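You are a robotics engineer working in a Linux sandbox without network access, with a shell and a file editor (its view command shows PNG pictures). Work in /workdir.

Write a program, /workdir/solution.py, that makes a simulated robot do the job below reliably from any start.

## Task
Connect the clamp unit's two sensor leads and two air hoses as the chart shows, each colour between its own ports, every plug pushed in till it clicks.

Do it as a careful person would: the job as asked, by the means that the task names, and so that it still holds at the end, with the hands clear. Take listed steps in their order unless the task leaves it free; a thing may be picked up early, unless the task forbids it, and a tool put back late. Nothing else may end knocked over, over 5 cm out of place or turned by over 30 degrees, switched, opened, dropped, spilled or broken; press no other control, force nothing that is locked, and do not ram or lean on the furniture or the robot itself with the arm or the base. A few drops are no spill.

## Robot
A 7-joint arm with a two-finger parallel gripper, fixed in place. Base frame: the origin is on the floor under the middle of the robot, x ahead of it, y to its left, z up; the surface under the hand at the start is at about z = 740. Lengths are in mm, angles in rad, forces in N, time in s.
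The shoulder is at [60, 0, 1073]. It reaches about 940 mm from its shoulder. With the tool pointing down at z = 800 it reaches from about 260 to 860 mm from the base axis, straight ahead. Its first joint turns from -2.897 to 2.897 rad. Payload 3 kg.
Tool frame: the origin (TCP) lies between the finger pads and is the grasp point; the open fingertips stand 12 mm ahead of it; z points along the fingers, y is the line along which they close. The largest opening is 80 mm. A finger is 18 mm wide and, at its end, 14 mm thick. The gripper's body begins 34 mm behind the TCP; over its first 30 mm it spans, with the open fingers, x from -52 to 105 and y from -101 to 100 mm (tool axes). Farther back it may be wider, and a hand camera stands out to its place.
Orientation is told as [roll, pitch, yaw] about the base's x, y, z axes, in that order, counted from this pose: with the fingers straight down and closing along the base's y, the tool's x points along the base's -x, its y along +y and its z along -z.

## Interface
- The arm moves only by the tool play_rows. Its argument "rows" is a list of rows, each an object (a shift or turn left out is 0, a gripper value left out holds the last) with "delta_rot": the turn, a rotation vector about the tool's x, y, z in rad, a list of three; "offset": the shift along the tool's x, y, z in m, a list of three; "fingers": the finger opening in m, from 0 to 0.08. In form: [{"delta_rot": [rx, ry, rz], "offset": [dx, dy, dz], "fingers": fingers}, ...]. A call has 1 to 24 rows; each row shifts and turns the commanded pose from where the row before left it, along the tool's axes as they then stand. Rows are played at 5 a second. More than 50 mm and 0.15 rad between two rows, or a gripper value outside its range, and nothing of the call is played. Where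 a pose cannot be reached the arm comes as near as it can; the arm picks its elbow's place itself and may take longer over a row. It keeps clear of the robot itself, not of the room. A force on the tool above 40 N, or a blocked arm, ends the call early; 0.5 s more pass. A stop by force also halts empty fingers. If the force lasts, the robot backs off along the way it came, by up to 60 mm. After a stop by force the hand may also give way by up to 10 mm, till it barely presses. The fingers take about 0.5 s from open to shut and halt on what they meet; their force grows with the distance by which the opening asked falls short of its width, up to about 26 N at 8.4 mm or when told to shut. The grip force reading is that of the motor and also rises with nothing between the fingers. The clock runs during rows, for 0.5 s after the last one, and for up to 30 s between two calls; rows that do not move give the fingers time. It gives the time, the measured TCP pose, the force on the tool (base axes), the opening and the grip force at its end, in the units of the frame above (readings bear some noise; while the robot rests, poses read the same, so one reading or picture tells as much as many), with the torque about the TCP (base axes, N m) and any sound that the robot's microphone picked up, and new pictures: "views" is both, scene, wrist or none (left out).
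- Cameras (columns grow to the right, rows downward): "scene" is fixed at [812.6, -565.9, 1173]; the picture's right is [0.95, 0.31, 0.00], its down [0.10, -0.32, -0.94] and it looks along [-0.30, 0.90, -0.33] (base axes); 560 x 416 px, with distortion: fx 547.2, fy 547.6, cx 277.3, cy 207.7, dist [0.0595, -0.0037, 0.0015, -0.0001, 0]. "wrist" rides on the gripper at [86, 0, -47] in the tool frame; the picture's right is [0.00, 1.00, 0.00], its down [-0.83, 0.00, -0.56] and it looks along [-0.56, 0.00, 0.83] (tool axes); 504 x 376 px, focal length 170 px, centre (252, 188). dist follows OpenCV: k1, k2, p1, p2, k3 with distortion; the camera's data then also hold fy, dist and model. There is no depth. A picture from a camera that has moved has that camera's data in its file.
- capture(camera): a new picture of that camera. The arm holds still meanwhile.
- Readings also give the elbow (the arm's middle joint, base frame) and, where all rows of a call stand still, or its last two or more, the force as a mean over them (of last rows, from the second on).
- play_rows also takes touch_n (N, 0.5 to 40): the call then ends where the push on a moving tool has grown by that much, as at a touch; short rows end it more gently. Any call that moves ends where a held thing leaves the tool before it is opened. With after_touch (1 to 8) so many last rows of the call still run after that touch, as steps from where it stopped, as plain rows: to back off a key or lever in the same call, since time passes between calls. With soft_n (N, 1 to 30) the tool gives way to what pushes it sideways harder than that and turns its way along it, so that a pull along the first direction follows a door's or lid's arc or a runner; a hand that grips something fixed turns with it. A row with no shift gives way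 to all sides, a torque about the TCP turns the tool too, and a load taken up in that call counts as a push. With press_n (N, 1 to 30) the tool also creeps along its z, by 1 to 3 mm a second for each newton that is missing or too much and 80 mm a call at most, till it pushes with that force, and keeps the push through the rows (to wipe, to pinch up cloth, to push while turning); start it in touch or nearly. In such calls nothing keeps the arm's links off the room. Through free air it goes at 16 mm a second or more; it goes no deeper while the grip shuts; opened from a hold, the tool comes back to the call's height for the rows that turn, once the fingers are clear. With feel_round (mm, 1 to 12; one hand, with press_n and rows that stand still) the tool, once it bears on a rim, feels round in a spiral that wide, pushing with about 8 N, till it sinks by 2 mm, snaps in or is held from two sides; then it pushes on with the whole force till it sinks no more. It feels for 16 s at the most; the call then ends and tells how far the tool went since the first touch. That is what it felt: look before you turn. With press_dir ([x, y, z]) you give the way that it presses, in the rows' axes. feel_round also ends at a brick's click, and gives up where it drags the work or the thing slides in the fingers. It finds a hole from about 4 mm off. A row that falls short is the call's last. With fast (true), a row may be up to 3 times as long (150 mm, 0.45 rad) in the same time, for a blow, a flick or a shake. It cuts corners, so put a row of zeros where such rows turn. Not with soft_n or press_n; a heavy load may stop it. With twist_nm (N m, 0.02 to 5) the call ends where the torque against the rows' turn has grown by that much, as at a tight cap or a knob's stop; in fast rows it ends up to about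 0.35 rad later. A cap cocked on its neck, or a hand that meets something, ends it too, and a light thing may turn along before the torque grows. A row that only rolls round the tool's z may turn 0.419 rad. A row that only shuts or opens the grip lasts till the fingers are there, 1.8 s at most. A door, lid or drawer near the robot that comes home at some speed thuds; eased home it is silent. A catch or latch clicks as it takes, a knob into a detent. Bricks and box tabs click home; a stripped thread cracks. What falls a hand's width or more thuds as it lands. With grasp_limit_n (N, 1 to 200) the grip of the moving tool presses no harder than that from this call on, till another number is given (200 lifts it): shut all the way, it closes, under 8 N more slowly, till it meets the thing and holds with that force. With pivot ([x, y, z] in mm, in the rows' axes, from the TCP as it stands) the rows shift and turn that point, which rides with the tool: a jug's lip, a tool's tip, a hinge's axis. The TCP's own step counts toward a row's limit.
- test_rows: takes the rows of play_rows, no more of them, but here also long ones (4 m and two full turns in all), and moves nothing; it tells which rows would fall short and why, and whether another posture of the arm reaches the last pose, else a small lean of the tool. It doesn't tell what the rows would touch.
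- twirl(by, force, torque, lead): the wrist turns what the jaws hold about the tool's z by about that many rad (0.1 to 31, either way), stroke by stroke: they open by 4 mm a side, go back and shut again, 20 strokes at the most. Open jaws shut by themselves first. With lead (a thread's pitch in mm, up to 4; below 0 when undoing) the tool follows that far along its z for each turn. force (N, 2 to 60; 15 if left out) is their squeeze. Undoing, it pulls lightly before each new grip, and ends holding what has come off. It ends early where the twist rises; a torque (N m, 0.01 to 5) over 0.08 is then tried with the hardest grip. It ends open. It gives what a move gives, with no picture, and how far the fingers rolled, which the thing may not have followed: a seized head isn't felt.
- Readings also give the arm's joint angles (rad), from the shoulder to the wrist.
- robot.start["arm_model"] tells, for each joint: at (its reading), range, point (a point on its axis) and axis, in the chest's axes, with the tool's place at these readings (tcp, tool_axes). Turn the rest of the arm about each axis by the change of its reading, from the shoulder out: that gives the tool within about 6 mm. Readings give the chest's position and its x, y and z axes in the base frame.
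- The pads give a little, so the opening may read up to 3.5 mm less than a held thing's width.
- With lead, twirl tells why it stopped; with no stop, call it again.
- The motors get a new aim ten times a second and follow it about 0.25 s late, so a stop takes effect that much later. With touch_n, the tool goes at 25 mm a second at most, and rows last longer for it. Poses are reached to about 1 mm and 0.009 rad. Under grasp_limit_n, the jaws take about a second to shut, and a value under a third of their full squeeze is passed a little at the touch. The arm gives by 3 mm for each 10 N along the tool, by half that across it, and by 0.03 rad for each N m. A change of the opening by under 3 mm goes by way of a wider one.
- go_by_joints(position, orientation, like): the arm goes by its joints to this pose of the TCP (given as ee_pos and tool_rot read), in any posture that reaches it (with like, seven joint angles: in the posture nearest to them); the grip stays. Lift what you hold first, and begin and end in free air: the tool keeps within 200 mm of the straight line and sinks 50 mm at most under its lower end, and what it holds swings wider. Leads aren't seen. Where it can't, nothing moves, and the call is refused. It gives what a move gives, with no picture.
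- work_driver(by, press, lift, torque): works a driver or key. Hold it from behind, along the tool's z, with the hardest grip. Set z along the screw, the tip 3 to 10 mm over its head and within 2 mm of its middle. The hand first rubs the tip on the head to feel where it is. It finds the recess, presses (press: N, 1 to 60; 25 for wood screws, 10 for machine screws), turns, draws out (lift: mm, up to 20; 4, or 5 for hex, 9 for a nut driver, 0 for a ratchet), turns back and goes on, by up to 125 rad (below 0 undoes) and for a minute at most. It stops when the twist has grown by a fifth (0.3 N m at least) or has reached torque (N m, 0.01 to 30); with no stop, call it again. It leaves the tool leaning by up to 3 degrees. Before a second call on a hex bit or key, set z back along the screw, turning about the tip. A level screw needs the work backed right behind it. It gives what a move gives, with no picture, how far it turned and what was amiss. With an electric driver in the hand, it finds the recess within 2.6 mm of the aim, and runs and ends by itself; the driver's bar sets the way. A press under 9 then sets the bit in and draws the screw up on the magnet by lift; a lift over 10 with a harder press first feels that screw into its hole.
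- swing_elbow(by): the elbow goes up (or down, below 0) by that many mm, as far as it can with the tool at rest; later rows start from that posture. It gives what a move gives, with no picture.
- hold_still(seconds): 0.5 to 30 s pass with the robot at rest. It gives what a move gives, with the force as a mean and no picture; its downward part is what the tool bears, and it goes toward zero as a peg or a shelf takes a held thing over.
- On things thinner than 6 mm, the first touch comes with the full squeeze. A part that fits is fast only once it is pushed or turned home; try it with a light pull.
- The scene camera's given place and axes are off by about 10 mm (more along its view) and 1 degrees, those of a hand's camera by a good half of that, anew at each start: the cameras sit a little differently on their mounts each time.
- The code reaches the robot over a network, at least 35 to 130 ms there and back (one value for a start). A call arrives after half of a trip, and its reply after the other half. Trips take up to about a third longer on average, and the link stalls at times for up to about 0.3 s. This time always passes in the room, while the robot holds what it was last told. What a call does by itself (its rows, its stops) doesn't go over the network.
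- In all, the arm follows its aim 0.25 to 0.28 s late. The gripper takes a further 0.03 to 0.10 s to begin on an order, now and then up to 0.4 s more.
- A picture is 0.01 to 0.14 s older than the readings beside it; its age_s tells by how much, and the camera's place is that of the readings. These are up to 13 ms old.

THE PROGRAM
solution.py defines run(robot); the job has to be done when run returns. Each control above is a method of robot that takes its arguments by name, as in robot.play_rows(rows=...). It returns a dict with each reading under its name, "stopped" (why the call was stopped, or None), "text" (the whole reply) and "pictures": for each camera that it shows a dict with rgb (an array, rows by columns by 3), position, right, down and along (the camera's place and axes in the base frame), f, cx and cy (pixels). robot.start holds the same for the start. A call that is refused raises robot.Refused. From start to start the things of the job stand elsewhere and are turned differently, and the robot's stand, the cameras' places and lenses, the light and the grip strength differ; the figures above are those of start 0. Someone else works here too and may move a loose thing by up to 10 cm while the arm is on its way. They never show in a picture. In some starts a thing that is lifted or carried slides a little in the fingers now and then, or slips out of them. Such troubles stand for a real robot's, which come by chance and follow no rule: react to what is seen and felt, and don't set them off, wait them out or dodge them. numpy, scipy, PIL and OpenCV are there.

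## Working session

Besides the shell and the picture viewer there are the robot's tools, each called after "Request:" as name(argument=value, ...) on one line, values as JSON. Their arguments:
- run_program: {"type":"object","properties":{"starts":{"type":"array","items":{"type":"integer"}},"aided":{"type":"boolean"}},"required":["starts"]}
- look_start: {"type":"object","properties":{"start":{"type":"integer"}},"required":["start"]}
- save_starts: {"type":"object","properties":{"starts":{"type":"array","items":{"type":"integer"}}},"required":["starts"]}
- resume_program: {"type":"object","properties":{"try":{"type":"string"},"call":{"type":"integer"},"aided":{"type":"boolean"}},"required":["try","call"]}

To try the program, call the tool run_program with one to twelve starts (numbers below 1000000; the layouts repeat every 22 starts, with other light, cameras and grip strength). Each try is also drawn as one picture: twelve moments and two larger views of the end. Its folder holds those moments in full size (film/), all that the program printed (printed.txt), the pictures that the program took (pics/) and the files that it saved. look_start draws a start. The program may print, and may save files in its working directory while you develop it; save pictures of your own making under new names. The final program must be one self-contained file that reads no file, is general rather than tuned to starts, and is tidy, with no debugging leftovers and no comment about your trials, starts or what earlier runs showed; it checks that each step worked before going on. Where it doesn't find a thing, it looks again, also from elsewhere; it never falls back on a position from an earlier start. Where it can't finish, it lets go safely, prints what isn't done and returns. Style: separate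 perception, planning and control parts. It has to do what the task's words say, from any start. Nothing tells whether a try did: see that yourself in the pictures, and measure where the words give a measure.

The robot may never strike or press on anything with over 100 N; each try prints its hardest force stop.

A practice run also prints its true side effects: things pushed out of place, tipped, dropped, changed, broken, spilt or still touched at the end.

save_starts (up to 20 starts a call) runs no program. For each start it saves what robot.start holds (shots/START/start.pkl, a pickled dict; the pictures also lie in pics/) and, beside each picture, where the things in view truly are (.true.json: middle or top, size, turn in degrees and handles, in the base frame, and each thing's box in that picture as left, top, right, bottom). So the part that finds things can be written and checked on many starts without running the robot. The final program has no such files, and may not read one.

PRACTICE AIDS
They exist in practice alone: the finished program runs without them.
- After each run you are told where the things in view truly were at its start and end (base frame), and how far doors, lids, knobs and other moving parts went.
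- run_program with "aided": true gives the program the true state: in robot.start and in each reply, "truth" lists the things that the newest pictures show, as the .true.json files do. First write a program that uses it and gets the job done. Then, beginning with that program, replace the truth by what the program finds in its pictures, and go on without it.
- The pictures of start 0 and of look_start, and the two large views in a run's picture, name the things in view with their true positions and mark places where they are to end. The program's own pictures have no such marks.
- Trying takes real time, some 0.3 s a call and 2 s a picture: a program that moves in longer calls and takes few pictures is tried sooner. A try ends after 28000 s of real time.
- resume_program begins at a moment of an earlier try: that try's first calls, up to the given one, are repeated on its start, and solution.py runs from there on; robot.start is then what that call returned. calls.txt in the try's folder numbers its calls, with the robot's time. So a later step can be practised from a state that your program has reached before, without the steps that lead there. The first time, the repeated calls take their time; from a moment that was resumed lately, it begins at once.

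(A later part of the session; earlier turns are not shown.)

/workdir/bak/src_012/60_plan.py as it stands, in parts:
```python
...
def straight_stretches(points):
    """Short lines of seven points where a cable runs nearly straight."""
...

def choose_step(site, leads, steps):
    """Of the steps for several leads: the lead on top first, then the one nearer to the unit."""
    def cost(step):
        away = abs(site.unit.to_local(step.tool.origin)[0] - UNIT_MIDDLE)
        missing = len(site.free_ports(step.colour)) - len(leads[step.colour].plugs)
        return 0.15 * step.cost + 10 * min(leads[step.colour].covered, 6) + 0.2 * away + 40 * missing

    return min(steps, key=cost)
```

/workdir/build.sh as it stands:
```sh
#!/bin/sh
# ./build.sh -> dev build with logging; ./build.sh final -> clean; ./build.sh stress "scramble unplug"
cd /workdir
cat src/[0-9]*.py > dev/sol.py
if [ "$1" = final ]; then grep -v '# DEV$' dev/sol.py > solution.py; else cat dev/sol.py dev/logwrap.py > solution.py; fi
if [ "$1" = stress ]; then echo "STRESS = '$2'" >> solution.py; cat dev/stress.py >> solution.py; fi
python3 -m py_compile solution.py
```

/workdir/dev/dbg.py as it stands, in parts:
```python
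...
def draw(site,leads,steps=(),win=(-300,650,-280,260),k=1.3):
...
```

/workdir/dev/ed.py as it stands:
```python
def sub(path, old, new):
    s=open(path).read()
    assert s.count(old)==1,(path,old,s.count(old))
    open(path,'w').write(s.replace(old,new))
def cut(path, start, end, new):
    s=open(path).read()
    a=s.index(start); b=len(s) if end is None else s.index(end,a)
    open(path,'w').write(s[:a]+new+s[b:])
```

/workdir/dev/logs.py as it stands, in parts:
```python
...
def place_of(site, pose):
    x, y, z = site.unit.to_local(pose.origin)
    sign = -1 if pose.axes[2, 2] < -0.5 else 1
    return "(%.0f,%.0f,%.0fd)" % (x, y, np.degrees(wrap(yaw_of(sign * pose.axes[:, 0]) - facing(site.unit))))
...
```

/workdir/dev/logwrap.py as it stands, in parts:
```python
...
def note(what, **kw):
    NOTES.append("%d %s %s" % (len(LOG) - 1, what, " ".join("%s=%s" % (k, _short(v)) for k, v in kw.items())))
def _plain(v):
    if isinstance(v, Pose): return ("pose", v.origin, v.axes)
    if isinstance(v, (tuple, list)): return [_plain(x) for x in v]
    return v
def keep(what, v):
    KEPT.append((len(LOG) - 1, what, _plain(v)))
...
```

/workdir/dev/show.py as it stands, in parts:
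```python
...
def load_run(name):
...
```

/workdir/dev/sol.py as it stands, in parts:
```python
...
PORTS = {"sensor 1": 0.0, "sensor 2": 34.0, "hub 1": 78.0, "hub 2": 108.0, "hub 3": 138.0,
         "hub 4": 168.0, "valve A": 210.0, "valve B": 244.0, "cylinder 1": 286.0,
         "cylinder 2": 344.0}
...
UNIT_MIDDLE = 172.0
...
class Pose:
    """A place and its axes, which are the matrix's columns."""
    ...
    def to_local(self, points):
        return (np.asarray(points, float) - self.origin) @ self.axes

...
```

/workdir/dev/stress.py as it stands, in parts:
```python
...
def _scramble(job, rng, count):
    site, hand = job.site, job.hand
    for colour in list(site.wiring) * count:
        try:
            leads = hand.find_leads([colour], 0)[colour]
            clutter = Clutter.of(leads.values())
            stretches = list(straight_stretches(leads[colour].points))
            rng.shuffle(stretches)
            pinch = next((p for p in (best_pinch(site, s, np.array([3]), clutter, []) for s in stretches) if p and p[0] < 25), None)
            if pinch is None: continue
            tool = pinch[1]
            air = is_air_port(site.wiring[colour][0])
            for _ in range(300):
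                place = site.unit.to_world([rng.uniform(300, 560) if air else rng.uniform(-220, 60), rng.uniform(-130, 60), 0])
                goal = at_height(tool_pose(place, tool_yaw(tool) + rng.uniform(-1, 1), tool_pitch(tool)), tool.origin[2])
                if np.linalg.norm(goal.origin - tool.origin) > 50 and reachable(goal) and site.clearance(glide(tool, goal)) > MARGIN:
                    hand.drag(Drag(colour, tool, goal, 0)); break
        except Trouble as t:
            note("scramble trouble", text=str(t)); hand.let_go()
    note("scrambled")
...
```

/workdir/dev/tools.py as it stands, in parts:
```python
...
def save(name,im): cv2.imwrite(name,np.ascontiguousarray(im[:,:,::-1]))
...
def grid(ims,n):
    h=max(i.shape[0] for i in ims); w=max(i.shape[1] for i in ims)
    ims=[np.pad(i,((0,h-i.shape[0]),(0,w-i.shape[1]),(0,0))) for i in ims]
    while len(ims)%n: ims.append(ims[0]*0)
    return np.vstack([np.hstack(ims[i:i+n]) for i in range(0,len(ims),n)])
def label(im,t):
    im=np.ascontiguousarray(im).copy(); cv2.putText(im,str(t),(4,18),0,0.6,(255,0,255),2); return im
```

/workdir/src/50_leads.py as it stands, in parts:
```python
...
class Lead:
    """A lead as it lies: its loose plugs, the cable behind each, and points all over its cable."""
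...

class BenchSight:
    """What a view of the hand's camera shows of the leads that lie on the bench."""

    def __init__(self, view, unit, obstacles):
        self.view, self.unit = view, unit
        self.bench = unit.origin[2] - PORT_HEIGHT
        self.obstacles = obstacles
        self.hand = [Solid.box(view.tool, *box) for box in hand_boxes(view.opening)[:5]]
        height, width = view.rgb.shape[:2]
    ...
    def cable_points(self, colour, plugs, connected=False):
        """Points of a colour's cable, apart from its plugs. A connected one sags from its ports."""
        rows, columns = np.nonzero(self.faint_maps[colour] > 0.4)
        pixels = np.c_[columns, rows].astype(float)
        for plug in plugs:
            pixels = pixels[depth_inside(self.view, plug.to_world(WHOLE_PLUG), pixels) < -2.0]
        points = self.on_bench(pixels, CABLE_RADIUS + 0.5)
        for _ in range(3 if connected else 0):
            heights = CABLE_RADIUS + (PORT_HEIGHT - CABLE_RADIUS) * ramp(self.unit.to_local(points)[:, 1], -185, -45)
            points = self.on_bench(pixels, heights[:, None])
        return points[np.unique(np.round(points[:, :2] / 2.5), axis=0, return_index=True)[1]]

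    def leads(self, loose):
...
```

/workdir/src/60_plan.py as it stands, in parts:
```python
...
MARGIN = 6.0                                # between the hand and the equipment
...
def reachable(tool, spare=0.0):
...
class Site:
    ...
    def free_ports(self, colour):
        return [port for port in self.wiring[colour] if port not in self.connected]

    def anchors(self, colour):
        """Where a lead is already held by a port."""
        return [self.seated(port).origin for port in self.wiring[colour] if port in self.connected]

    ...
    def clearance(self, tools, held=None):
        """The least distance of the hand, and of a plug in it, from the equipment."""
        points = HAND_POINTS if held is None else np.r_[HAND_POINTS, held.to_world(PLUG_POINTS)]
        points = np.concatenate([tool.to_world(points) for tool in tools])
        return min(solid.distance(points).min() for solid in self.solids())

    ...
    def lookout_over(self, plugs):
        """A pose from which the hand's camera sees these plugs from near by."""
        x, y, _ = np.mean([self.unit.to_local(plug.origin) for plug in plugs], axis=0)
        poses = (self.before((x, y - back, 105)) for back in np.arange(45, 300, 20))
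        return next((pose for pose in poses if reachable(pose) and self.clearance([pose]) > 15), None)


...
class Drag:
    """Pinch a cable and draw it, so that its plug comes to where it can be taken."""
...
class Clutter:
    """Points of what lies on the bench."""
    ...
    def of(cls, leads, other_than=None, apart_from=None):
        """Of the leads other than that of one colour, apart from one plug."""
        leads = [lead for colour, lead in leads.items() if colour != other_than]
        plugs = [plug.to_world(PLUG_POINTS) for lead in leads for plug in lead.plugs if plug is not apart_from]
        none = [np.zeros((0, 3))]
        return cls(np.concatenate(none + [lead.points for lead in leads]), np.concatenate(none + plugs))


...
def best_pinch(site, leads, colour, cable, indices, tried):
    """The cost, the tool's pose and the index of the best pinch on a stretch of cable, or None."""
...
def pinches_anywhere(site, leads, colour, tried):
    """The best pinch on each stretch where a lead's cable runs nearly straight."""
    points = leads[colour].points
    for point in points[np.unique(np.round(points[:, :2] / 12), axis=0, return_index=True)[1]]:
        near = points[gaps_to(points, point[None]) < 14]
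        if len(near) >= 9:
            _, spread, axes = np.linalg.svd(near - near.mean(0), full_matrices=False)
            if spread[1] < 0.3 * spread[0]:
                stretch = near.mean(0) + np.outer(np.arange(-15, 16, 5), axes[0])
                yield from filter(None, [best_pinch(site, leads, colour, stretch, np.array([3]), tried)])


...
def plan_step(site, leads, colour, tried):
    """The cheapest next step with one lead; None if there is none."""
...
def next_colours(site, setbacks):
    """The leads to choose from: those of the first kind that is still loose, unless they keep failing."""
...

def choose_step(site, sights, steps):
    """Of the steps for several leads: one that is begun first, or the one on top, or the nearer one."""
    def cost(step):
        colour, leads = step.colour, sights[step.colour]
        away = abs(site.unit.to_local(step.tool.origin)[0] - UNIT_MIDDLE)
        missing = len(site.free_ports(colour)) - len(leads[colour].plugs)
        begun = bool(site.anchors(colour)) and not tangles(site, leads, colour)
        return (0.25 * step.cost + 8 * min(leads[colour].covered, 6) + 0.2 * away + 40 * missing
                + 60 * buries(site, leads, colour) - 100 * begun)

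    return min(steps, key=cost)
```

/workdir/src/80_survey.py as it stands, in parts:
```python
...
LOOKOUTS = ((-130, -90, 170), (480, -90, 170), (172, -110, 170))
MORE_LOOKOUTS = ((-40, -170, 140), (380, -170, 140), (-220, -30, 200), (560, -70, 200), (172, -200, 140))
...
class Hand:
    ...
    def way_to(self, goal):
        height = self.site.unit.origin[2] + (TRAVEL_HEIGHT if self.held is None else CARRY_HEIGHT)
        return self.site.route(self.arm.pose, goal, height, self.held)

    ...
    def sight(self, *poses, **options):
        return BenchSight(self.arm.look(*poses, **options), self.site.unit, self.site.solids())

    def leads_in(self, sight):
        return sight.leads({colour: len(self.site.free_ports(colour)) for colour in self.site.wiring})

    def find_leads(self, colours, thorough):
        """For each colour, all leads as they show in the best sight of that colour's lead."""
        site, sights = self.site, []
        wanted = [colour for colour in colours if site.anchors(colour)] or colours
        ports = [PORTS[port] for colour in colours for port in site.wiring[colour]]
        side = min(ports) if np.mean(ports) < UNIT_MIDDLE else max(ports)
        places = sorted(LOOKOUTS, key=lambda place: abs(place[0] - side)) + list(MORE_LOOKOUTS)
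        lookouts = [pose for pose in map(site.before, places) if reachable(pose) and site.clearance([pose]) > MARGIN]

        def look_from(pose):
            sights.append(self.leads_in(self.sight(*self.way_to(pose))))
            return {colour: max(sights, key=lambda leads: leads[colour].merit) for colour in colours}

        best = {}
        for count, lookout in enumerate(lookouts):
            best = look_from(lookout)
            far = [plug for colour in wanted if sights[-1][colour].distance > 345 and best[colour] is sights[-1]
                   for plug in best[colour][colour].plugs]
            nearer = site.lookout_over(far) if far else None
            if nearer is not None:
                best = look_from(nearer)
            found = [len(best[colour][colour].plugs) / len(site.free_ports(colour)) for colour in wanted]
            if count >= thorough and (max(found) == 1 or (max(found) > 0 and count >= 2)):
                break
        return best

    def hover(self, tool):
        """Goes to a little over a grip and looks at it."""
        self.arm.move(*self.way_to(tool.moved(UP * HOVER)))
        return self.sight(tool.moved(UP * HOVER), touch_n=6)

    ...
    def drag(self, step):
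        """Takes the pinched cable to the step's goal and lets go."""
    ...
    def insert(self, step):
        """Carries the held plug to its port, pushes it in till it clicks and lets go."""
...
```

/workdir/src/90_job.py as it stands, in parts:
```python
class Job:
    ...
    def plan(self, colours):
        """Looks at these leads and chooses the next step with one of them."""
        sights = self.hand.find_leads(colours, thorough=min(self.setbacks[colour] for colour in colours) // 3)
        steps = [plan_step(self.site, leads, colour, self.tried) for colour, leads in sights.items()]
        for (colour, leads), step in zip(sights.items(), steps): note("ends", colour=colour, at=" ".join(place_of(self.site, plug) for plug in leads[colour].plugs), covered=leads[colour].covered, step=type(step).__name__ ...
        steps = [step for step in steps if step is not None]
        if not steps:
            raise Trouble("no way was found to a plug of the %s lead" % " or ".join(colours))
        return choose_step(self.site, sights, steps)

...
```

View /workdir/v/a.png

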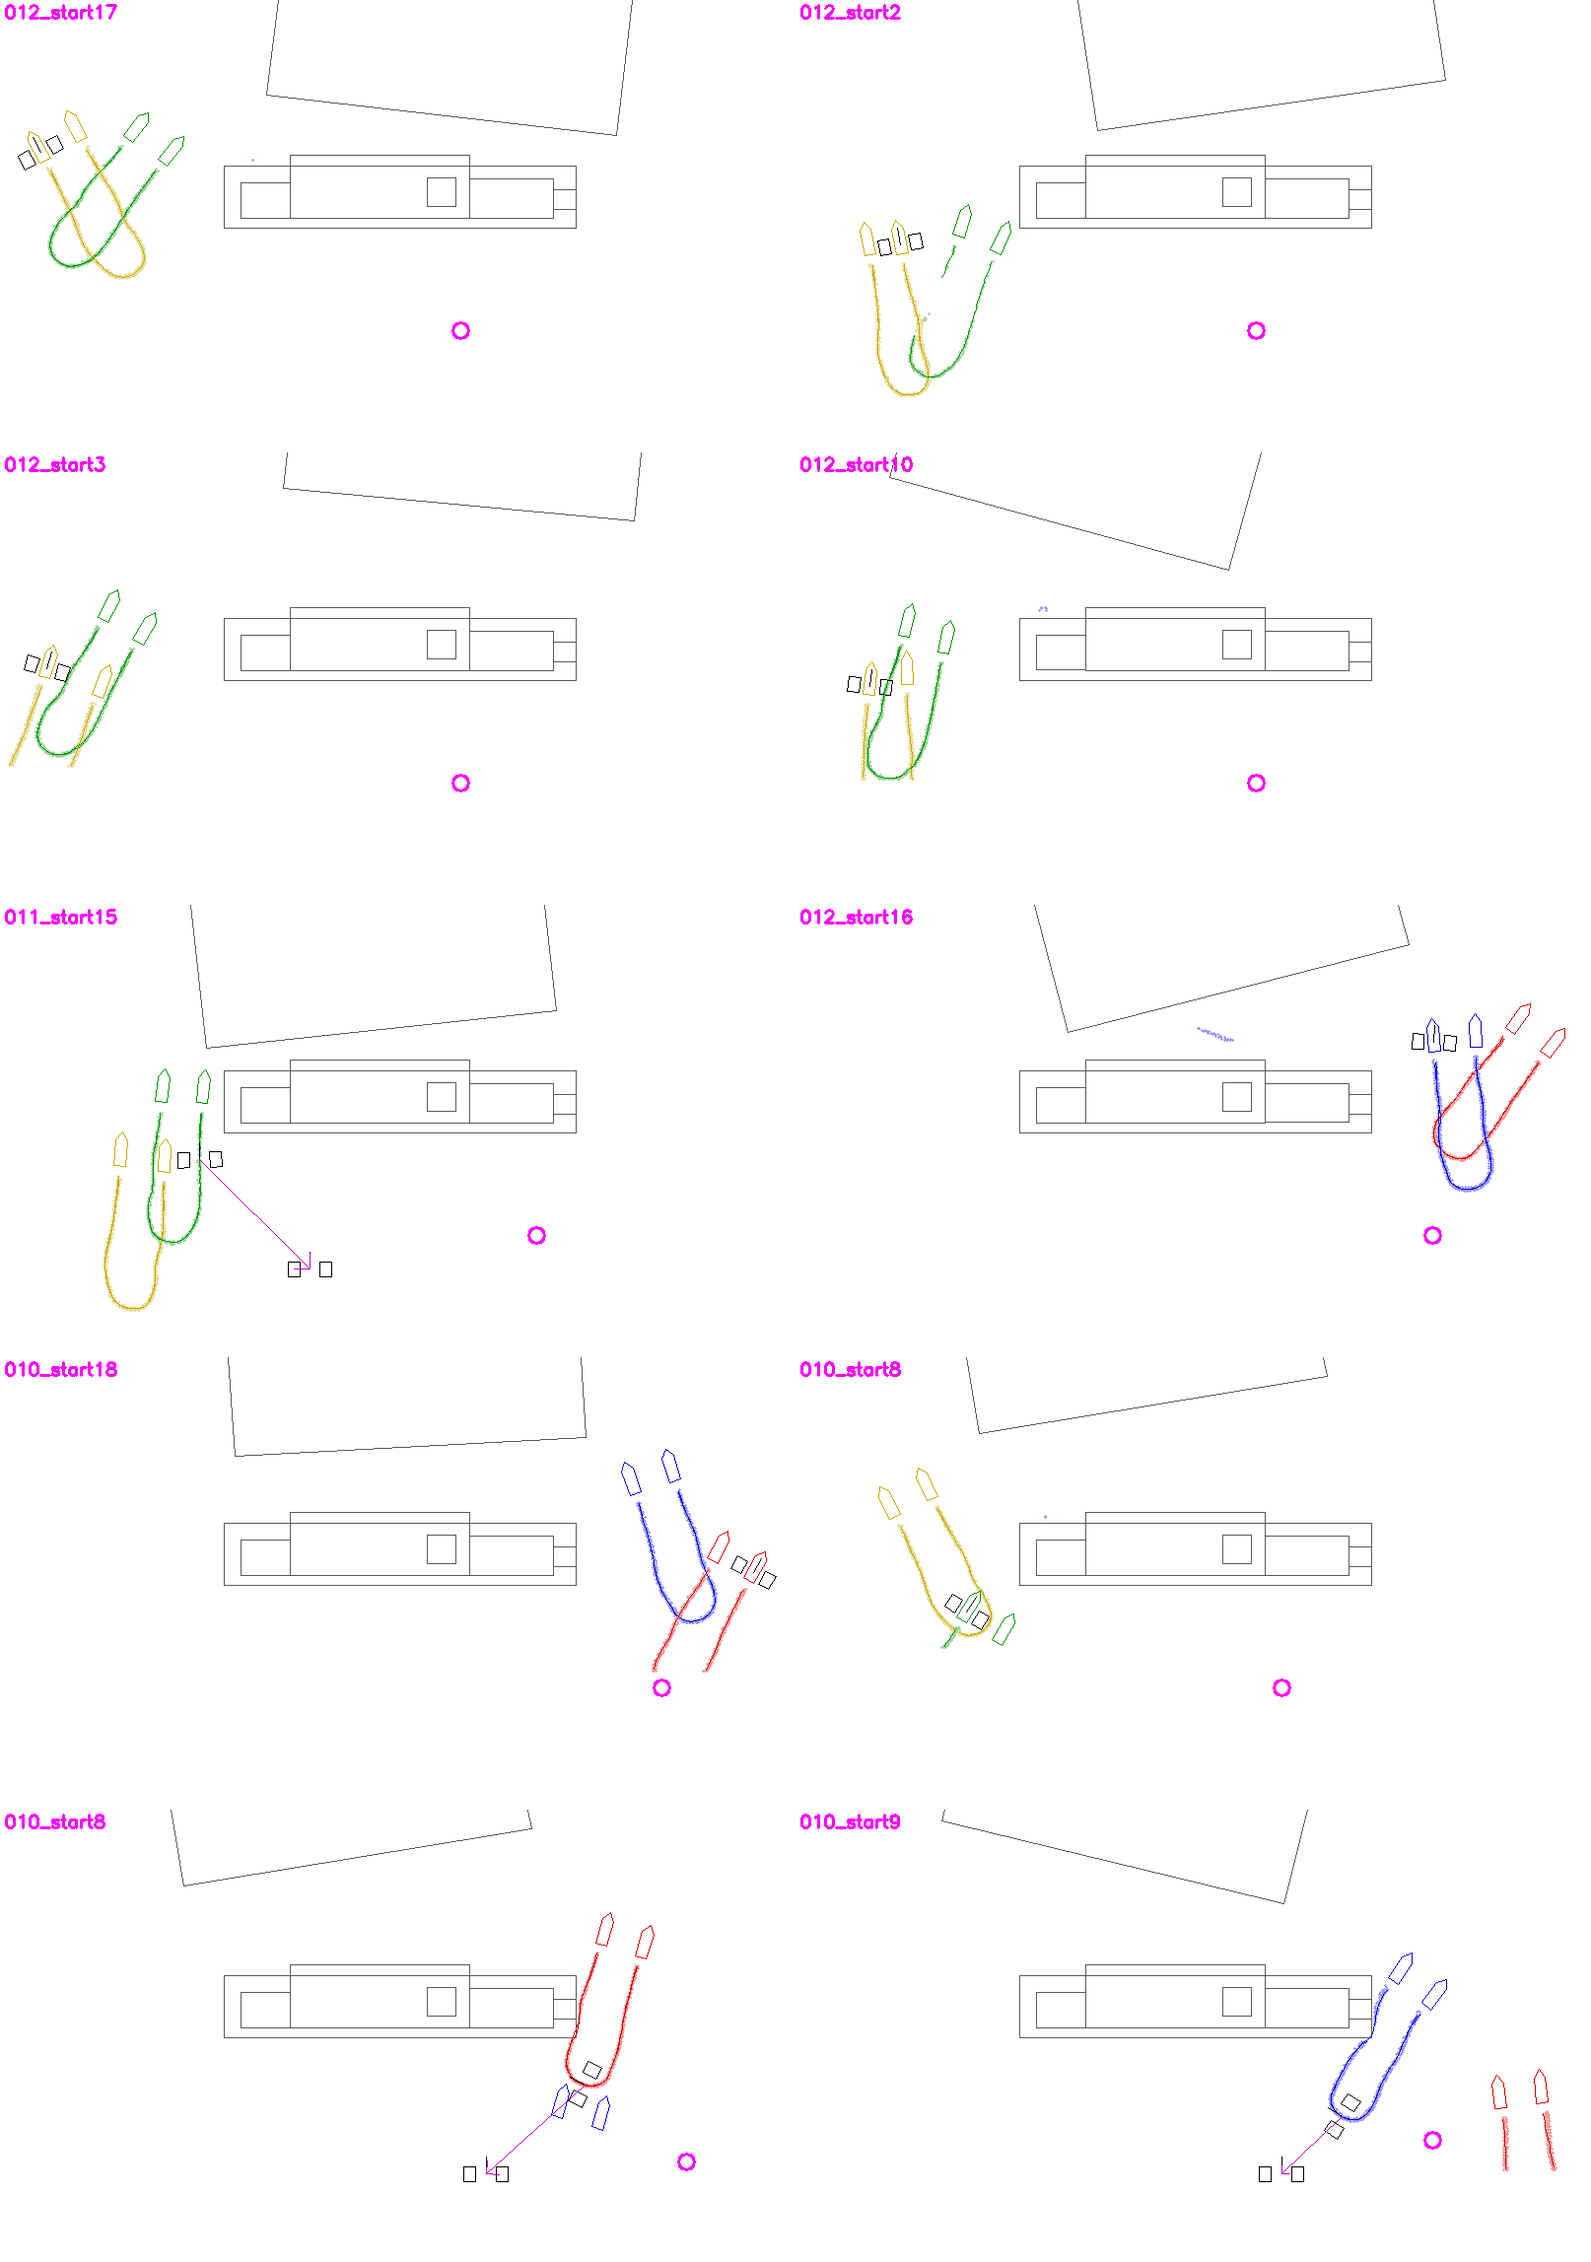

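```bash
cd /workdir; cat > /tmp/e2.py <<'E'
import sys; sys.path.insert(0,'dev')
from ed import *
P='src/50_leads.py'
sub(P,'''class BenchSight:''','''def thinned(points, spacing):
    return points[np.unique(np.round(points[:, :2] / spacing), axis=0, return_index=True)[1]]


def merged(sightings):
    """One lead from several sightings: the plugs of the best, and the cable of all."""
    points = thinned(np.concatenate([lead.points for lead in sightings]), 2.5)
    return replace(max(sightings, key=lambda lead: lead.merit), points=points)


class BenchSight:''')
sub(P,'''        return points[np.unique(np.round(points[:, :2] / 2.5), axis=0, return_index=True)[1]]
''','''        x, y, _ = self.unit.to_local(points).T
        return thinned(points[(y < 0) | (np.abs(x - UNIT_MIDDLE) > 200)], 2.5)     # not the feeds behind the unit
''')
P='src/60_plan.py'
sub(P,"points[np.unique(np.round(points[:, :2] / 12), axis=0, return_index=True)[1]]","thinned(points, 12)")
sub(P,"def choose_step(site, sights, steps):","def choose_step(site, leads, steps):")
sub(P,"colour, leads = step.colour, sights[step.colour]","colour = step.colour")
P='src/80_survey.py'
cut(P,'    def find_leads','    def hover','''    def find_leads(self, colours, thorough):
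        """Looks from one place after another till one of these leads is found; gives all leads as seen."""
        site, sightings = self.site, {colour: [] for colour in self.site.wiring}
        wanted = [colour for colour in colours if site.anchors(colour)] or colours
        ports = [PORTS[port] for colour in colours for port in site.wiring[colour]]
        side = min(ports) if np.mean(ports) < UNIT_MIDDLE else max(ports)
        places = sorted(LOOKOUTS, key=lambda place: abs(place[0] - side)) + list(MORE_LOOKOUTS)
        lookouts = [pose for pose in map(site.before, places) if reachable(pose) and site.clearance([pose]) > MARGIN]

        def look_from(pose):
            for colour, lead in self.leads_in(self.sight(*self.way_to(pose))).items():
                sightings[colour].append(lead)
            return {colour: merged(seen) for colour, seen in sightings.items()}

        leads = look_from(lookouts[0])
        for count, lookout in enumerate(lookouts[1:]):
            far = [plug for colour in wanted if leads[colour].distance == sightings[colour][-1].distance > 345
                   for plug in leads[colour].plugs]
            nearer = site.lookout_over(far) if far else None
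            if nearer is not None:
                leads = look_from(nearer)
            found = max(len(leads[colour].plugs) / len(site.free_ports(colour)) for colour in wanted)
            if count >= thorough and (found == 1 or (found > 0 and count >= 2)):
                break
            leads = look_from(lookout)
        return leads

''')
P='src/90_job.py'
cut(P,'        sights = self.hand','        steps = [step for','''        leads = self.hand.find_leads(colours, thorough=min(self.setbacks[colour] for colour in colours) // 3)
        steps = [plan_step(self.site, leads, colour, self.tried) for colour in colours]
        keep("leads", (dict(self.site.connected), list(self.tried), {c: (_plain(l.plugs), l.cables, l.covered, l.points, l.distance) for c, l in leads.items()}))  # DEV
        for colour, step in zip(colours, steps): note("ends", colour=colour, at=" ".join(place_of(self.site, plug) for plug in leads[colour].plugs), covered=leads[colour].covered, step=type(step).__name__, cost=step and step.cost, landing=step and step.hoist and self.site.unit.to_local(step.hoist.landing)[:2], port=getattr(step, "port", ""))  # DEV
''')
sub(P,"choose_step(self.site, sights, steps)","choose_step(self.site, leads, steps)")
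P='dev/stress.py'
sub(P,'''            leads = hand.find_leads([colour], 0)[colour]
            clutter = Clutter.of(leads.values())
            stretches = list(straight_stretches(leads[colour].points))
            rng.shuffle(stretches)
            pinch = next((p for p in (best_pinch(site, s, np.array([3]), clutter, []) for s in stretches) if p and p[0] < 25), None)
''','''            leads = hand.find_leads([colour], 0)
            pinches = [p for p in pinches_anywhere(site, leads, colour, []) if p[0] < 25]
            pinch = pinches[rng.integers(len(pinches))] if pinches else None
''')
sub(P,"hand.drag(Drag(colour, tool, goal, 0)); break","step = Drag(colour, tool, goal, 0); hand.pinch(step); hand.drag(step); break")
E
python3 /tmp/e2.py && ./build.sh && cat >> dev/dbg.py <<'E'
def kept_leads(name):
    """[(call, site, leads, tried)] as the program had them"""
    L,K,mount,site=load_run(name); out=[]
    for i,w,v in K:
        if w=='leads':
            conn,tried,d=v
            leads={c:Lead([Pose(p[1],p[2]) for p in x[0]],*x[1:]) for c,x in d.items()}
            out.append((i,replace(site,connected=conn),leads,tried))
    return out
E
cat > dev/plans.py <<'E'
from dbg import *
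# plans.py RUN a b : plan views of the planning moments between two calls, re-planned with the present code
name,a,b=sys.argv[1],int(sys.argv[2]),int(sys.argv[3]); ims=[]; k=0.62
for call,site,leads,tried in kept_leads(name):
    if not a<=call<=b: continue
    cs=next_colours(site,dict.fromkeys(W,0)); steps=[s for s in (plan_step(site,leads,c,tried) for c in cs) if s]
    ch=choose_step(site,leads,steps) if steps else None
    print(call,[(s.colour,type(s).__name__,round(s.cost),getattr(s,'port',''),s.hoist and site.unit.to_local(s.hoist.landing)[:2].round().tolist(),'*'*(s is ch)) for s in steps])
    im=draw(site,leads,[ch],win=(-300,650,-280,160),k=k)
    if ch and ch.hoist: q=site.unit.to_local(ch.hoist.landing); cv2.circle(im,(int((q[0]+300)*k),int((160-q[1])*k)),6,(255,0,255),2)
    ims.append(label(im,call))
save('v/a.png',grid(ims,3))
E
```

```text
(no output)
```

Request:
run_program(starts=[17,2,3,10,15,16,18,8,9], aided=true)

```text
start 17: the program ran to its end; ended at 615 s after 180 calls; force stops 0; side effects: none; picture: runs/014_start17/film.png
truly, at the start (base frame, mm): yellow sensor lead middle [264.0, 559.0, 745.0]; yellow sensor plug middle [272.0, 669.0, 747.0], turned -17.0 degrees; yellow sensor plug middle [320.0, 655.0, 747.0], turned -17.0 degrees; green sensor lead middle [268.0, 567.0, 744.0]; green sensor plug middle [370.0, 606.0, 747.0], turned -83.0 degrees; green sensor plug middle [379.0, 557.0, 747.0], turned -82.0 degrees; blue air hose middle [551.0, 26.0, 743.0]; blue air plug middle [632.0, 104.0, 747.0], turned -59.0 degrees; blue air plug middle [658.0, 61.0, 747.0], turned -59.0 degrees; red air hose middle [846.0, -11.0, 743.0]; red air plug middle [836.0, 101.0, 747.0], turned -8.0 degrees;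 red air plug middle [886.0, 94.0, 747.0], turned -8.0 degrees
truly, at the end (base frame, mm): yellow sensor lead middle [361.0, 306.0, 765.0]; yellow sensor plug middle [383.0, 423.0, 792.0], turned -46.0 degrees; yellow sensor plug middle [481.0, 326.0, 792.0], turned -45.0 degrees; green sensor lead middle [348.0, 312.0, 773.0]; green sensor plug middle [408.0, 399.0, 792.0], turned -45.0 degrees; green sensor plug middle [439.0, 368.0, 792.0], turned 165.0 degrees; blue air hose middle [509.0, 156.0, 767.0]; blue air plug middle [534.0, 276.0, 792.0], turned -45.0 degrees; blue air plug middle [628.0, 181.0, 792.0], turned -45.0 degrees; red air hose middle [498.0, 162.0, 769.0]; red air plug middle [558.0, 252.0, 792.0], turned -45.0 degrees; red air plug middle [587.0, 222.0, 792.0], turned -45.0 degrees; wiring chart middle [718.0, 419.0, 873.0], turned -51.0 degrees
All eight plugs have clicked into their ports.

start 2: the program ran to its end; ended at 529 s after 165 calls; force stops 0; side effects: none; picture: runs/014_start2/film.png
truly, at the start (base frame, mm): yellow sensor lead middle [172.0, 462.0, 744.0]; yellow sensor plug middle [221.0, 563.0, 747.0], turned -35.0 degrees; yellow sensor plug middle [249.0, 537.0, 747.0], turned -35.0 degrees; green sensor lead middle [227.0, 433.0, 744.0]; green sensor plug middle [316.0, 499.0, 747.0], turned -65.0 degrees; green sensor plug middle [334.0, 454.0, 747.0], turned -68.0 degrees; blue air hose middle [484.0, 82.0, 743.0]; blue air plug middle [584.0, 132.0, 747.0], turned -76.0 degrees; blue air plug middle [596.0, 84.0, 747.0], turned -76.0 degrees; red air hose middle [703.0, -112.0, 743.0]; red air plug middle [752.0, -11.0, 747.0], turned -39.0 degrees; red air plug middle [791.0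, -43.0, 747.0], turned -39.0 degrees
truly, at the end (base frame, mm): yellow sensor lead middle [362.0, 305.0, 765.0]; yellow sensor plug middle [384.0, 424.0, 792.0], turned -45.0 degrees; yellow sensor plug middle [481.0, 326.0, 792.0], turned -45.0 degrees; green sensor lead middle [351.0, 309.0, 768.0]; green sensor plug middle [408.0, 399.0, 792.0], turned -45.0 degrees; green sensor plug middle [439.0, 368.0, 792.0], turned -45.0 degrees; blue air hose middle [508.0, 157.0, 768.0]; blue air plug middle [533.0, 276.0, 792.0], turned -46.0 degrees; blue air plug middle [628.0, 181.0, 792.0], turned -45.0 degrees; red air hose middle [497.0, 163.0, 769.0]; red air plug middle [557.0, 252.0, 792.0], turned -45.0 degrees; red air plug middle [587.0, 222.0, 792.0], turned -45.0 degrees; wiring chart middle [740.0, 416.0, 873.0], turned -39.0 degrees
All eight plugs have clicked into their ports.

start 3: the program ran to its end; ended at 585 s after 166 calls; force stops 0; side effects: none; picture: runs/014_start3/film.png
truly, at the start (base frame, mm): yellow sensor lead middle [143.0, 674.0, 744.0]; yellow sensor plug middle [226.0, 750.0, 747.0], turned -64.0 degrees; yellow sensor plug middle [255.0, 689.0, 747.0], turned -66.0 degrees; green sensor lead middle [226.0, 694.0, 743.0]; green sensor plug middle [323.0, 746.0, 747.0], turned -73.0 degrees; green sensor plug middle [336.0, 698.0, 747.0], turned -75.0 degrees; blue air hose middle [660.0, 229.0, 743.0]; blue air plug middle [742.0, 307.0, 747.0], turned -59.0 degrees; blue air plug middle [767.0, 264.0, 747.0], turned -59.0 degrees; red air hose middle [712.0, 32.0, 743.0]; red air plug middle [748.0, 138.0, 747.0], turned -32.0 degrees; red air plug middle [790.0, 111.0, 747.0], turned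 -32.0 degrees
truly, at the end (base frame, mm): yellow sensor lead middle [361.0, 447.0, 765.0]; yellow sensor plug middle [384.0, 565.0, 792.0], turned -46.0 degrees; yellow sensor plug middle [481.0, 467.0, 792.0], turned -45.0 degrees; green sensor lead middle [349.0, 452.0, 767.0]; green sensor plug middle [408.0, 541.0, 792.0], turned -45.0 degrees; green sensor plug middle [439.0, 509.0, 791.0], turned -45.0 degrees; blue air hose middle [508.0, 299.0, 766.0]; blue air plug middle [533.0, 418.0, 792.0], turned -46.0 degrees; blue air plug middle [628.0, 323.0, 792.0], turned -45.0 degrees; red air hose middle [497.0, 304.0, 768.0]; red air plug middle [557.0, 393.0, 792.0], turned -45.0 degrees; red air plug middle [587.0, 364.0, 792.0], turned -44.0 degrees; wiring chart middle [782.0, 599.0, 873.0], turned -52.0 degrees
All eight plugs have clicked into their ports.

start 10: the program ran to its end; ended at 577 s after 166 calls; force stops 0; side effects: none; picture: runs/014_start10/film.png
truly, at the start (base frame, mm): yellow sensor lead middle [180.0, 625.0, 744.0]; yellow sensor plug middle [234.0, 713.0, 747.0], turned -52.0 degrees; yellow sensor plug middle [274.0, 691.0, 747.0], turned -45.0 degrees; green sensor lead middle [230.0, 655.0, 743.0]; green sensor plug middle [314.0, 732.0, 747.0], turned -61.0 degrees; green sensor plug middle [333.0, 685.0, 747.0], turned -56.0 degrees; blue air hose middle [624.0, 80.0, 743.0]; blue air plug middle [632.0, 192.0, 747.0], turned -17.0 degrees; blue air plug middle [680.0, 177.0, 747.0], turned -17.0 degrees; red air hose middle [754.0, 208.0, 743.0]; red air plug middle [828.0, 293.0, 747.0], turned -56.0 degrees; red air plug middle [856.0, 252.0, 747.0], turned -56.0 degrees
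truly, at the end (base frame, mm): yellow sensor lead middle [361.0, 447.0, 765.0]; yellow sensor plug middle [383.0, 565.0, 792.0], turned -46.0 degrees; yellow sensor plug middle [481.0, 467.0, 791.0], turned -45.0 degrees; green sensor lead middle [349.0, 452.0, 768.0]; green sensor plug middle [408.0, 541.0, 792.0], turned -45.0 degrees; green sensor plug middle [439.0, 510.0, 792.0], turned -45.0 degrees; blue air hose middle [510.0, 298.0, 766.0]; blue air plug middle [533.0, 418.0, 792.0], turned -46.0 degrees; blue air plug middle [628.0, 323.0, 792.0], turned -45.0 degrees; red air hose middle [500.0, 301.0, 769.0]; red air plug middle [557.0, 393.0, 792.0], turned -45.0 degrees; red air plug middle [587.0, 364.0, 792.0], turned -45.0 degrees; wiring chart middle [607.0, 734.0, 873.0], turned -61.0 degrees
All eight plugs have clicked into their ports.

start 15: the program ran to its end; ended at 2280 s after 590 calls; force stops 1, the hardest at 40 N; side effects: none; picture: runs/014_start15/film.png
truly, at the start (base frame, mm): yellow sensor lead middle [226.0, 464.0, 743.0]; yellow sensor plug middle [293.0, 554.0, 747.0], turned -50.0 degrees; yellow sensor plug middle [325.0, 511.0, 747.0], turned -46.0 degrees; green sensor lead middle [316.0, 485.0, 744.0]; green sensor plug middle [381.0, 572.0, 747.0], turned -51.0 degrees; green sensor plug middle [415.0, 537.0, 747.0], turned -49.0 degrees; blue air hose middle [553.0, 126.0, 743.0]; blue air plug middle [647.0, 188.0, 747.0], turned -69.0 degrees; blue air plug middle [664.0, 141.0, 747.0], turned -70.0 degrees; red air hose middle [742.0, -7.0, 743.0]; red air plug middle [783.0, 97.0, 747.0], turned -35.0 degrees; red air plug middle [824.0, 69.0, 747.0], turned -35.0 degrees
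truly, at the end (base frame, mm): yellow sensor lead middle [397.0, 341.0, 765.0]; yellow sensor plug middle [419.0, 459.0, 792.0], turned -45.0 degrees; yellow sensor plug middle [517.0, 361.0, 792.0], turned -45.0 degrees; green sensor lead middle [377.0, 332.0, 769.0]; green sensor plug middle [473.0, 403.0, 791.0], turned 13.0 degrees; green sensor plug middle [330.0, 407.0, 752.0], turned 42.0 degrees; blue air hose middle [544.0, 192.0, 768.0]; blue air plug middle [569.0, 312.0, 792.0], turned -45.0 degrees; blue air plug middle [663.0, 217.0, 792.0], turned -45.0 degrees; red air hose middle [533.0, 198.0, 769.0]; red air plug middle [593.0, 288.0, 792.0], turned -45.0 degrees; red air plug middle [623.0, 258.0, 792.0], turned -45.0 degrees; wiring chart middle [683.0, 516.0, 873.0], turned -38.0 degrees
Setback: the cable is not where it was
Setback: the plug sits badly in the fingers
Setback: the fingers came down on something
Setback: the plug sits badly in the fingers
Setback: the plug sits badly in the fingers
Setback: the plug sits badly in the fingers
Setback: the arm stopped in row 8: the force on the tool changed by as much as was asked
Setback: the plug sits badly in the fingers
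Setback: the plug sits badly in the fingers
Setback: the plug sits badly in the fingers
Setback: the plug sits badly in the fingers
Setback: the plug cannot be taken where it lies
Setback: the cable is not where it was
Setback: the plug sits badly in the fingers
Setback: the cable is not where it was
Setback: the cable is not where it was
Setback: the cable is not where it was
Setback: the cable is not where it was
Setback: the cable is not where it was
Setback: the cable is not where it was
Setback: the cable is not where it was
Setback: the plug cannot be taken where it lies
Setback: the cable is not where it was
Setback: the cable is not where it was
Setback: the cable is not where it was
Not done: green to sensor 2

start 16: the program ran to its end; ended at 476 s after 147 calls; force stops 0; side effects: none; picture: runs/014_start16/film.png
truly, at the start (base frame, mm): yellow sensor lead middle [161.0, 676.0, 743.0]; yellow sensor plug middle [249.0, 743.0, 747.0], turned -66.0 degrees; yellow sensor plug middle [270.0, 697.0, 747.0], turned -66.0 degrees; green sensor lead middle [273.0, 453.0, 743.0]; green sensor plug middle [293.0, 561.0, 747.0], turned -24.0 degrees; green sensor plug middle [339.0, 541.0, 747.0], turned -24.0 degrees; blue air hose middle [742.0, 220.0, 746.0]; blue air plug middle [792.0, 320.0, 747.0], turned -41.0 degrees; blue air plug middle [831.0, 289.0, 747.0], turned -43.0 degrees; red air hose middle [776.0, 223.0, 744.0]; red air plug middle [880.0, 264.0, 747.0], turned -82.0 degrees; red air plug middle [889.0, 213.0, 747.0], turned -81.0 degrees
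truly, at the end (base frame, mm): yellow sensor lead middle [361.0, 445.0, 767.0]; yellow sensor plug middle [384.0, 565.0, 792.0], turned -45.0 degrees; yellow sensor plug middle [481.0, 467.0, 792.0], turned -45.0 degrees; green sensor lead middle [349.0, 452.0, 768.0]; green sensor plug middle [408.0, 540.0, 792.0], turned -44.0 degrees; green sensor plug middle [439.0, 510.0, 792.0], turned -45.0 degrees; blue air hose middle [509.0, 300.0, 765.0]; blue air plug middle [533.0, 418.0, 792.0], turned -46.0 degrees; blue air plug middle [628.0, 323.0, 792.0], turned -46.0 degrees; red air hose middle [500.0, 307.0, 774.0]; red air plug middle [557.0, 393.0, 792.0], turned 135.0 degrees; red air plug middle [587.0, 364.0, 792.0], turned 135.0 degrees; wiring chart middle [721.0, 609.0, 873.0], turned -29.0 degrees
All eight plugs have clicked into their ports.

start 18: the program ran to its end; ended at 581 s after 176 calls; force stops 0; side effects: none; picture: runs/014_start18/film.png
truly, at the start (base frame, mm): yellow sensor lead middle [234.0, 683.0, 743.0]; yellow sensor plug middle [324.0, 747.0, 747.0], turned -68.0 degrees; yellow sensor plug middle [343.0, 700.0, 747.0], turned -68.0 degrees; green sensor lead middle [261.0, 490.0, 743.0]; green sensor plug middle [317.0, 585.0, 747.0], turned -43.0 degrees; green sensor plug middle [353.0, 551.0, 747.0], turned -43.0 degrees; blue air hose middle [801.0, 190.0, 743.0]; blue air plug middle [829.0, 299.0, 747.0], turned -27.0 degrees; blue air plug middle [873.0, 276.0, 747.0], turned -27.0 degrees; red air hose middle [750.0, 111.0, 744.0]; red air plug middle [847.0, 168.0, 747.0], turned -73.0 degrees; red air plug middle [861.0, 120.0, 747.0], turned -73.0 degrees
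truly, at the end (base frame, mm): yellow sensor lead middle [397.0, 410.0, 768.0]; yellow sensor plug middle [419.0, 529.0, 792.0], turned -45.0 degrees; yellow sensor plug middle [517.0, 432.0, 792.0], turned -45.0 degrees; green sensor lead middle [384.0, 417.0, 768.0]; green sensor plug middle [443.0, 505.0, 792.0], turned -44.0 degrees; green sensor plug middle [474.0, 474.0, 792.0], turned -45.0 degrees; blue air hose middle [540.0, 264.0, 780.0]; blue air plug middle [664.0, 287.0, 792.0], turned 135.0 degrees; blue air plug middle [569.0, 382.0, 792.0], turned 135.0 degrees; red air hose middle [545.0, 265.0, 774.0]; red air plug middle [623.0, 328.0, 792.0], turned 136.0 degrees; red air plug middle [593.0, 358.0, 792.0], turned -45.0 degrees; wiring chart middle [735.0, 583.0, 873.0], turned -44.0 degrees
All eight plugs have clicked into their ports.

start 8: the program ran to its end; ended at 797 s after 256 calls; force stops 0; side effects: none; picture: runs/014_start8/film.png
truly, at the start (base frame, mm): yellow sensor lead middle [415.0, 549.0, 743.0]; yellow sensor plug middle [426.0, 659.0, 747.0], turned -19.0 degrees; yellow sensor plug middle [473.0, 643.0, 747.0], turned -19.0 degrees; green sensor lead middle [306.0, 459.0, 743.0]; green sensor plug middle [406.0, 505.0, 747.0], turned -78.0 degrees; green sensor plug middle [416.0, 457.0, 747.0], turned -78.0 degrees; blue air hose middle [613.0, 69.0, 743.0]; blue air plug middle [697.0, 143.0, 747.0], turned -61.0 degrees; blue air plug middle [721.0, 99.0, 747.0], turned -61.0 degrees; red air hose middle [795.0, 177.0, 743.0]; red air plug middle [880.0, 252.0, 747.0], turned -63.0 degrees; red air plug middle [903.0, 207.0, 747.0], turned -63.0 degrees
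truly, at the end (base frame, mm): yellow sensor lead middle [463.0, 343.0, 769.0]; yellow sensor plug middle [490.0, 459.0, 792.0], turned -45.0 degrees; yellow sensor plug middle [587.0, 361.0, 792.0], turned -45.0 degrees; green sensor lead middle [460.0, 344.0, 765.0]; green sensor plug middle [514.0, 434.0, 792.0], turned -44.0 degrees; green sensor plug middle [545.0, 404.0, 792.0], turned -45.0 degrees; blue air hose middle [614.0, 192.0, 767.0]; blue air plug middle [639.0, 312.0, 792.0], turned -46.0 degrees; blue air plug middle [734.0, 217.0, 792.0], turned -45.0 degrees; red air hose middle [612.0, 192.0, 770.0]; red air plug middle [664.0, 287.0, 792.0], turned -45.0 degrees; red air plug middle [693.0, 258.0, 792.0], turned -45.0 degrees; wiring chart middle [790.0, 599.0, 873.0], turned -36.0 degrees
All eight plugs have clicked into their ports.

start 9: the program ran to its end; ended at 829 s after 233 calls; force stops 0; side effects: cu blue hose a on the floor; cu blue hose b on the floor; picture: runs/014_start9/film.png
truly, at the start (base frame, mm): yellow sensor lead middle [246.0, 606.0, 743.0]; yellow sensor plug middle [295.0, 705.0, 747.0], turned -40.0 degrees; yellow sensor plug middle [334.0, 673.0, 747.0], turned -40.0 degrees; green sensor lead middle [428.0, 608.0, 743.0]; green sensor plug middle [420.0, 718.0, 747.0], turned -9.0 degrees; green sensor plug middle [469.0, 711.0, 747.0], turned -9.0 degrees; blue air hose middle [745.0, 307.0, 743.0]; blue air plug middle [847.0, 359.0, 747.0], turned -82.0 degrees; blue air plug middle [854.0, 309.0, 747.0], turned -82.0 degrees; red air hose middle [779.0, 69.0, 743.0]; red air plug middle [825.0, 171.0, 747.0], turned -37.0 degrees; red air plug middle [865.0, 141.0, 747.0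], turned -37.0 degrees
truly, at the end (base frame, mm): yellow sensor lead middle [463.0, 483.0, 774.0]; yellow sensor plug middle [490.0, 600.0, 792.0], turned -45.0 degrees; yellow sensor plug middle [587.0, 503.0, 792.0], turned -45.0 degrees; green sensor lead middle [463.0, 489.0, 770.0]; green sensor plug middle [545.0, 545.0, 792.0], turned -103.0 degrees; green sensor plug middle [514.0, 576.0, 792.0], turned -45.0 degrees; blue air hose middle [571.0, 13.0, 3.0]; blue air plug middle [461.0, 127.0, 7.0], turned 40.0 degrees; red air hose middle [604.0, 340.0, 768.0]; red air plug middle [664.0, 429.0, 792.0], turned -45.0 degrees; red air plug middle [693.0, 399.0, 792.0], turned -45.0 degrees; wiring chart middle [774.0, 742.0, 873.0], turned -60.0 degrees
Setback: the plug sits badly in the fingers
Setback: no way was found to a plug of the blue lead
Setback: no way was found to a plug of the blue lead
Setback: the cable is not where it was
Setback: no way was found to a plug of the blue lead
Setback: no way was found to a plug of the blue lead
Setback: no way was found to a plug of the blue lead
Setback: the cable is not where it was
Setback: the cable is not where it was
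Not done: blue to valve A, blue to cylinder 2
```

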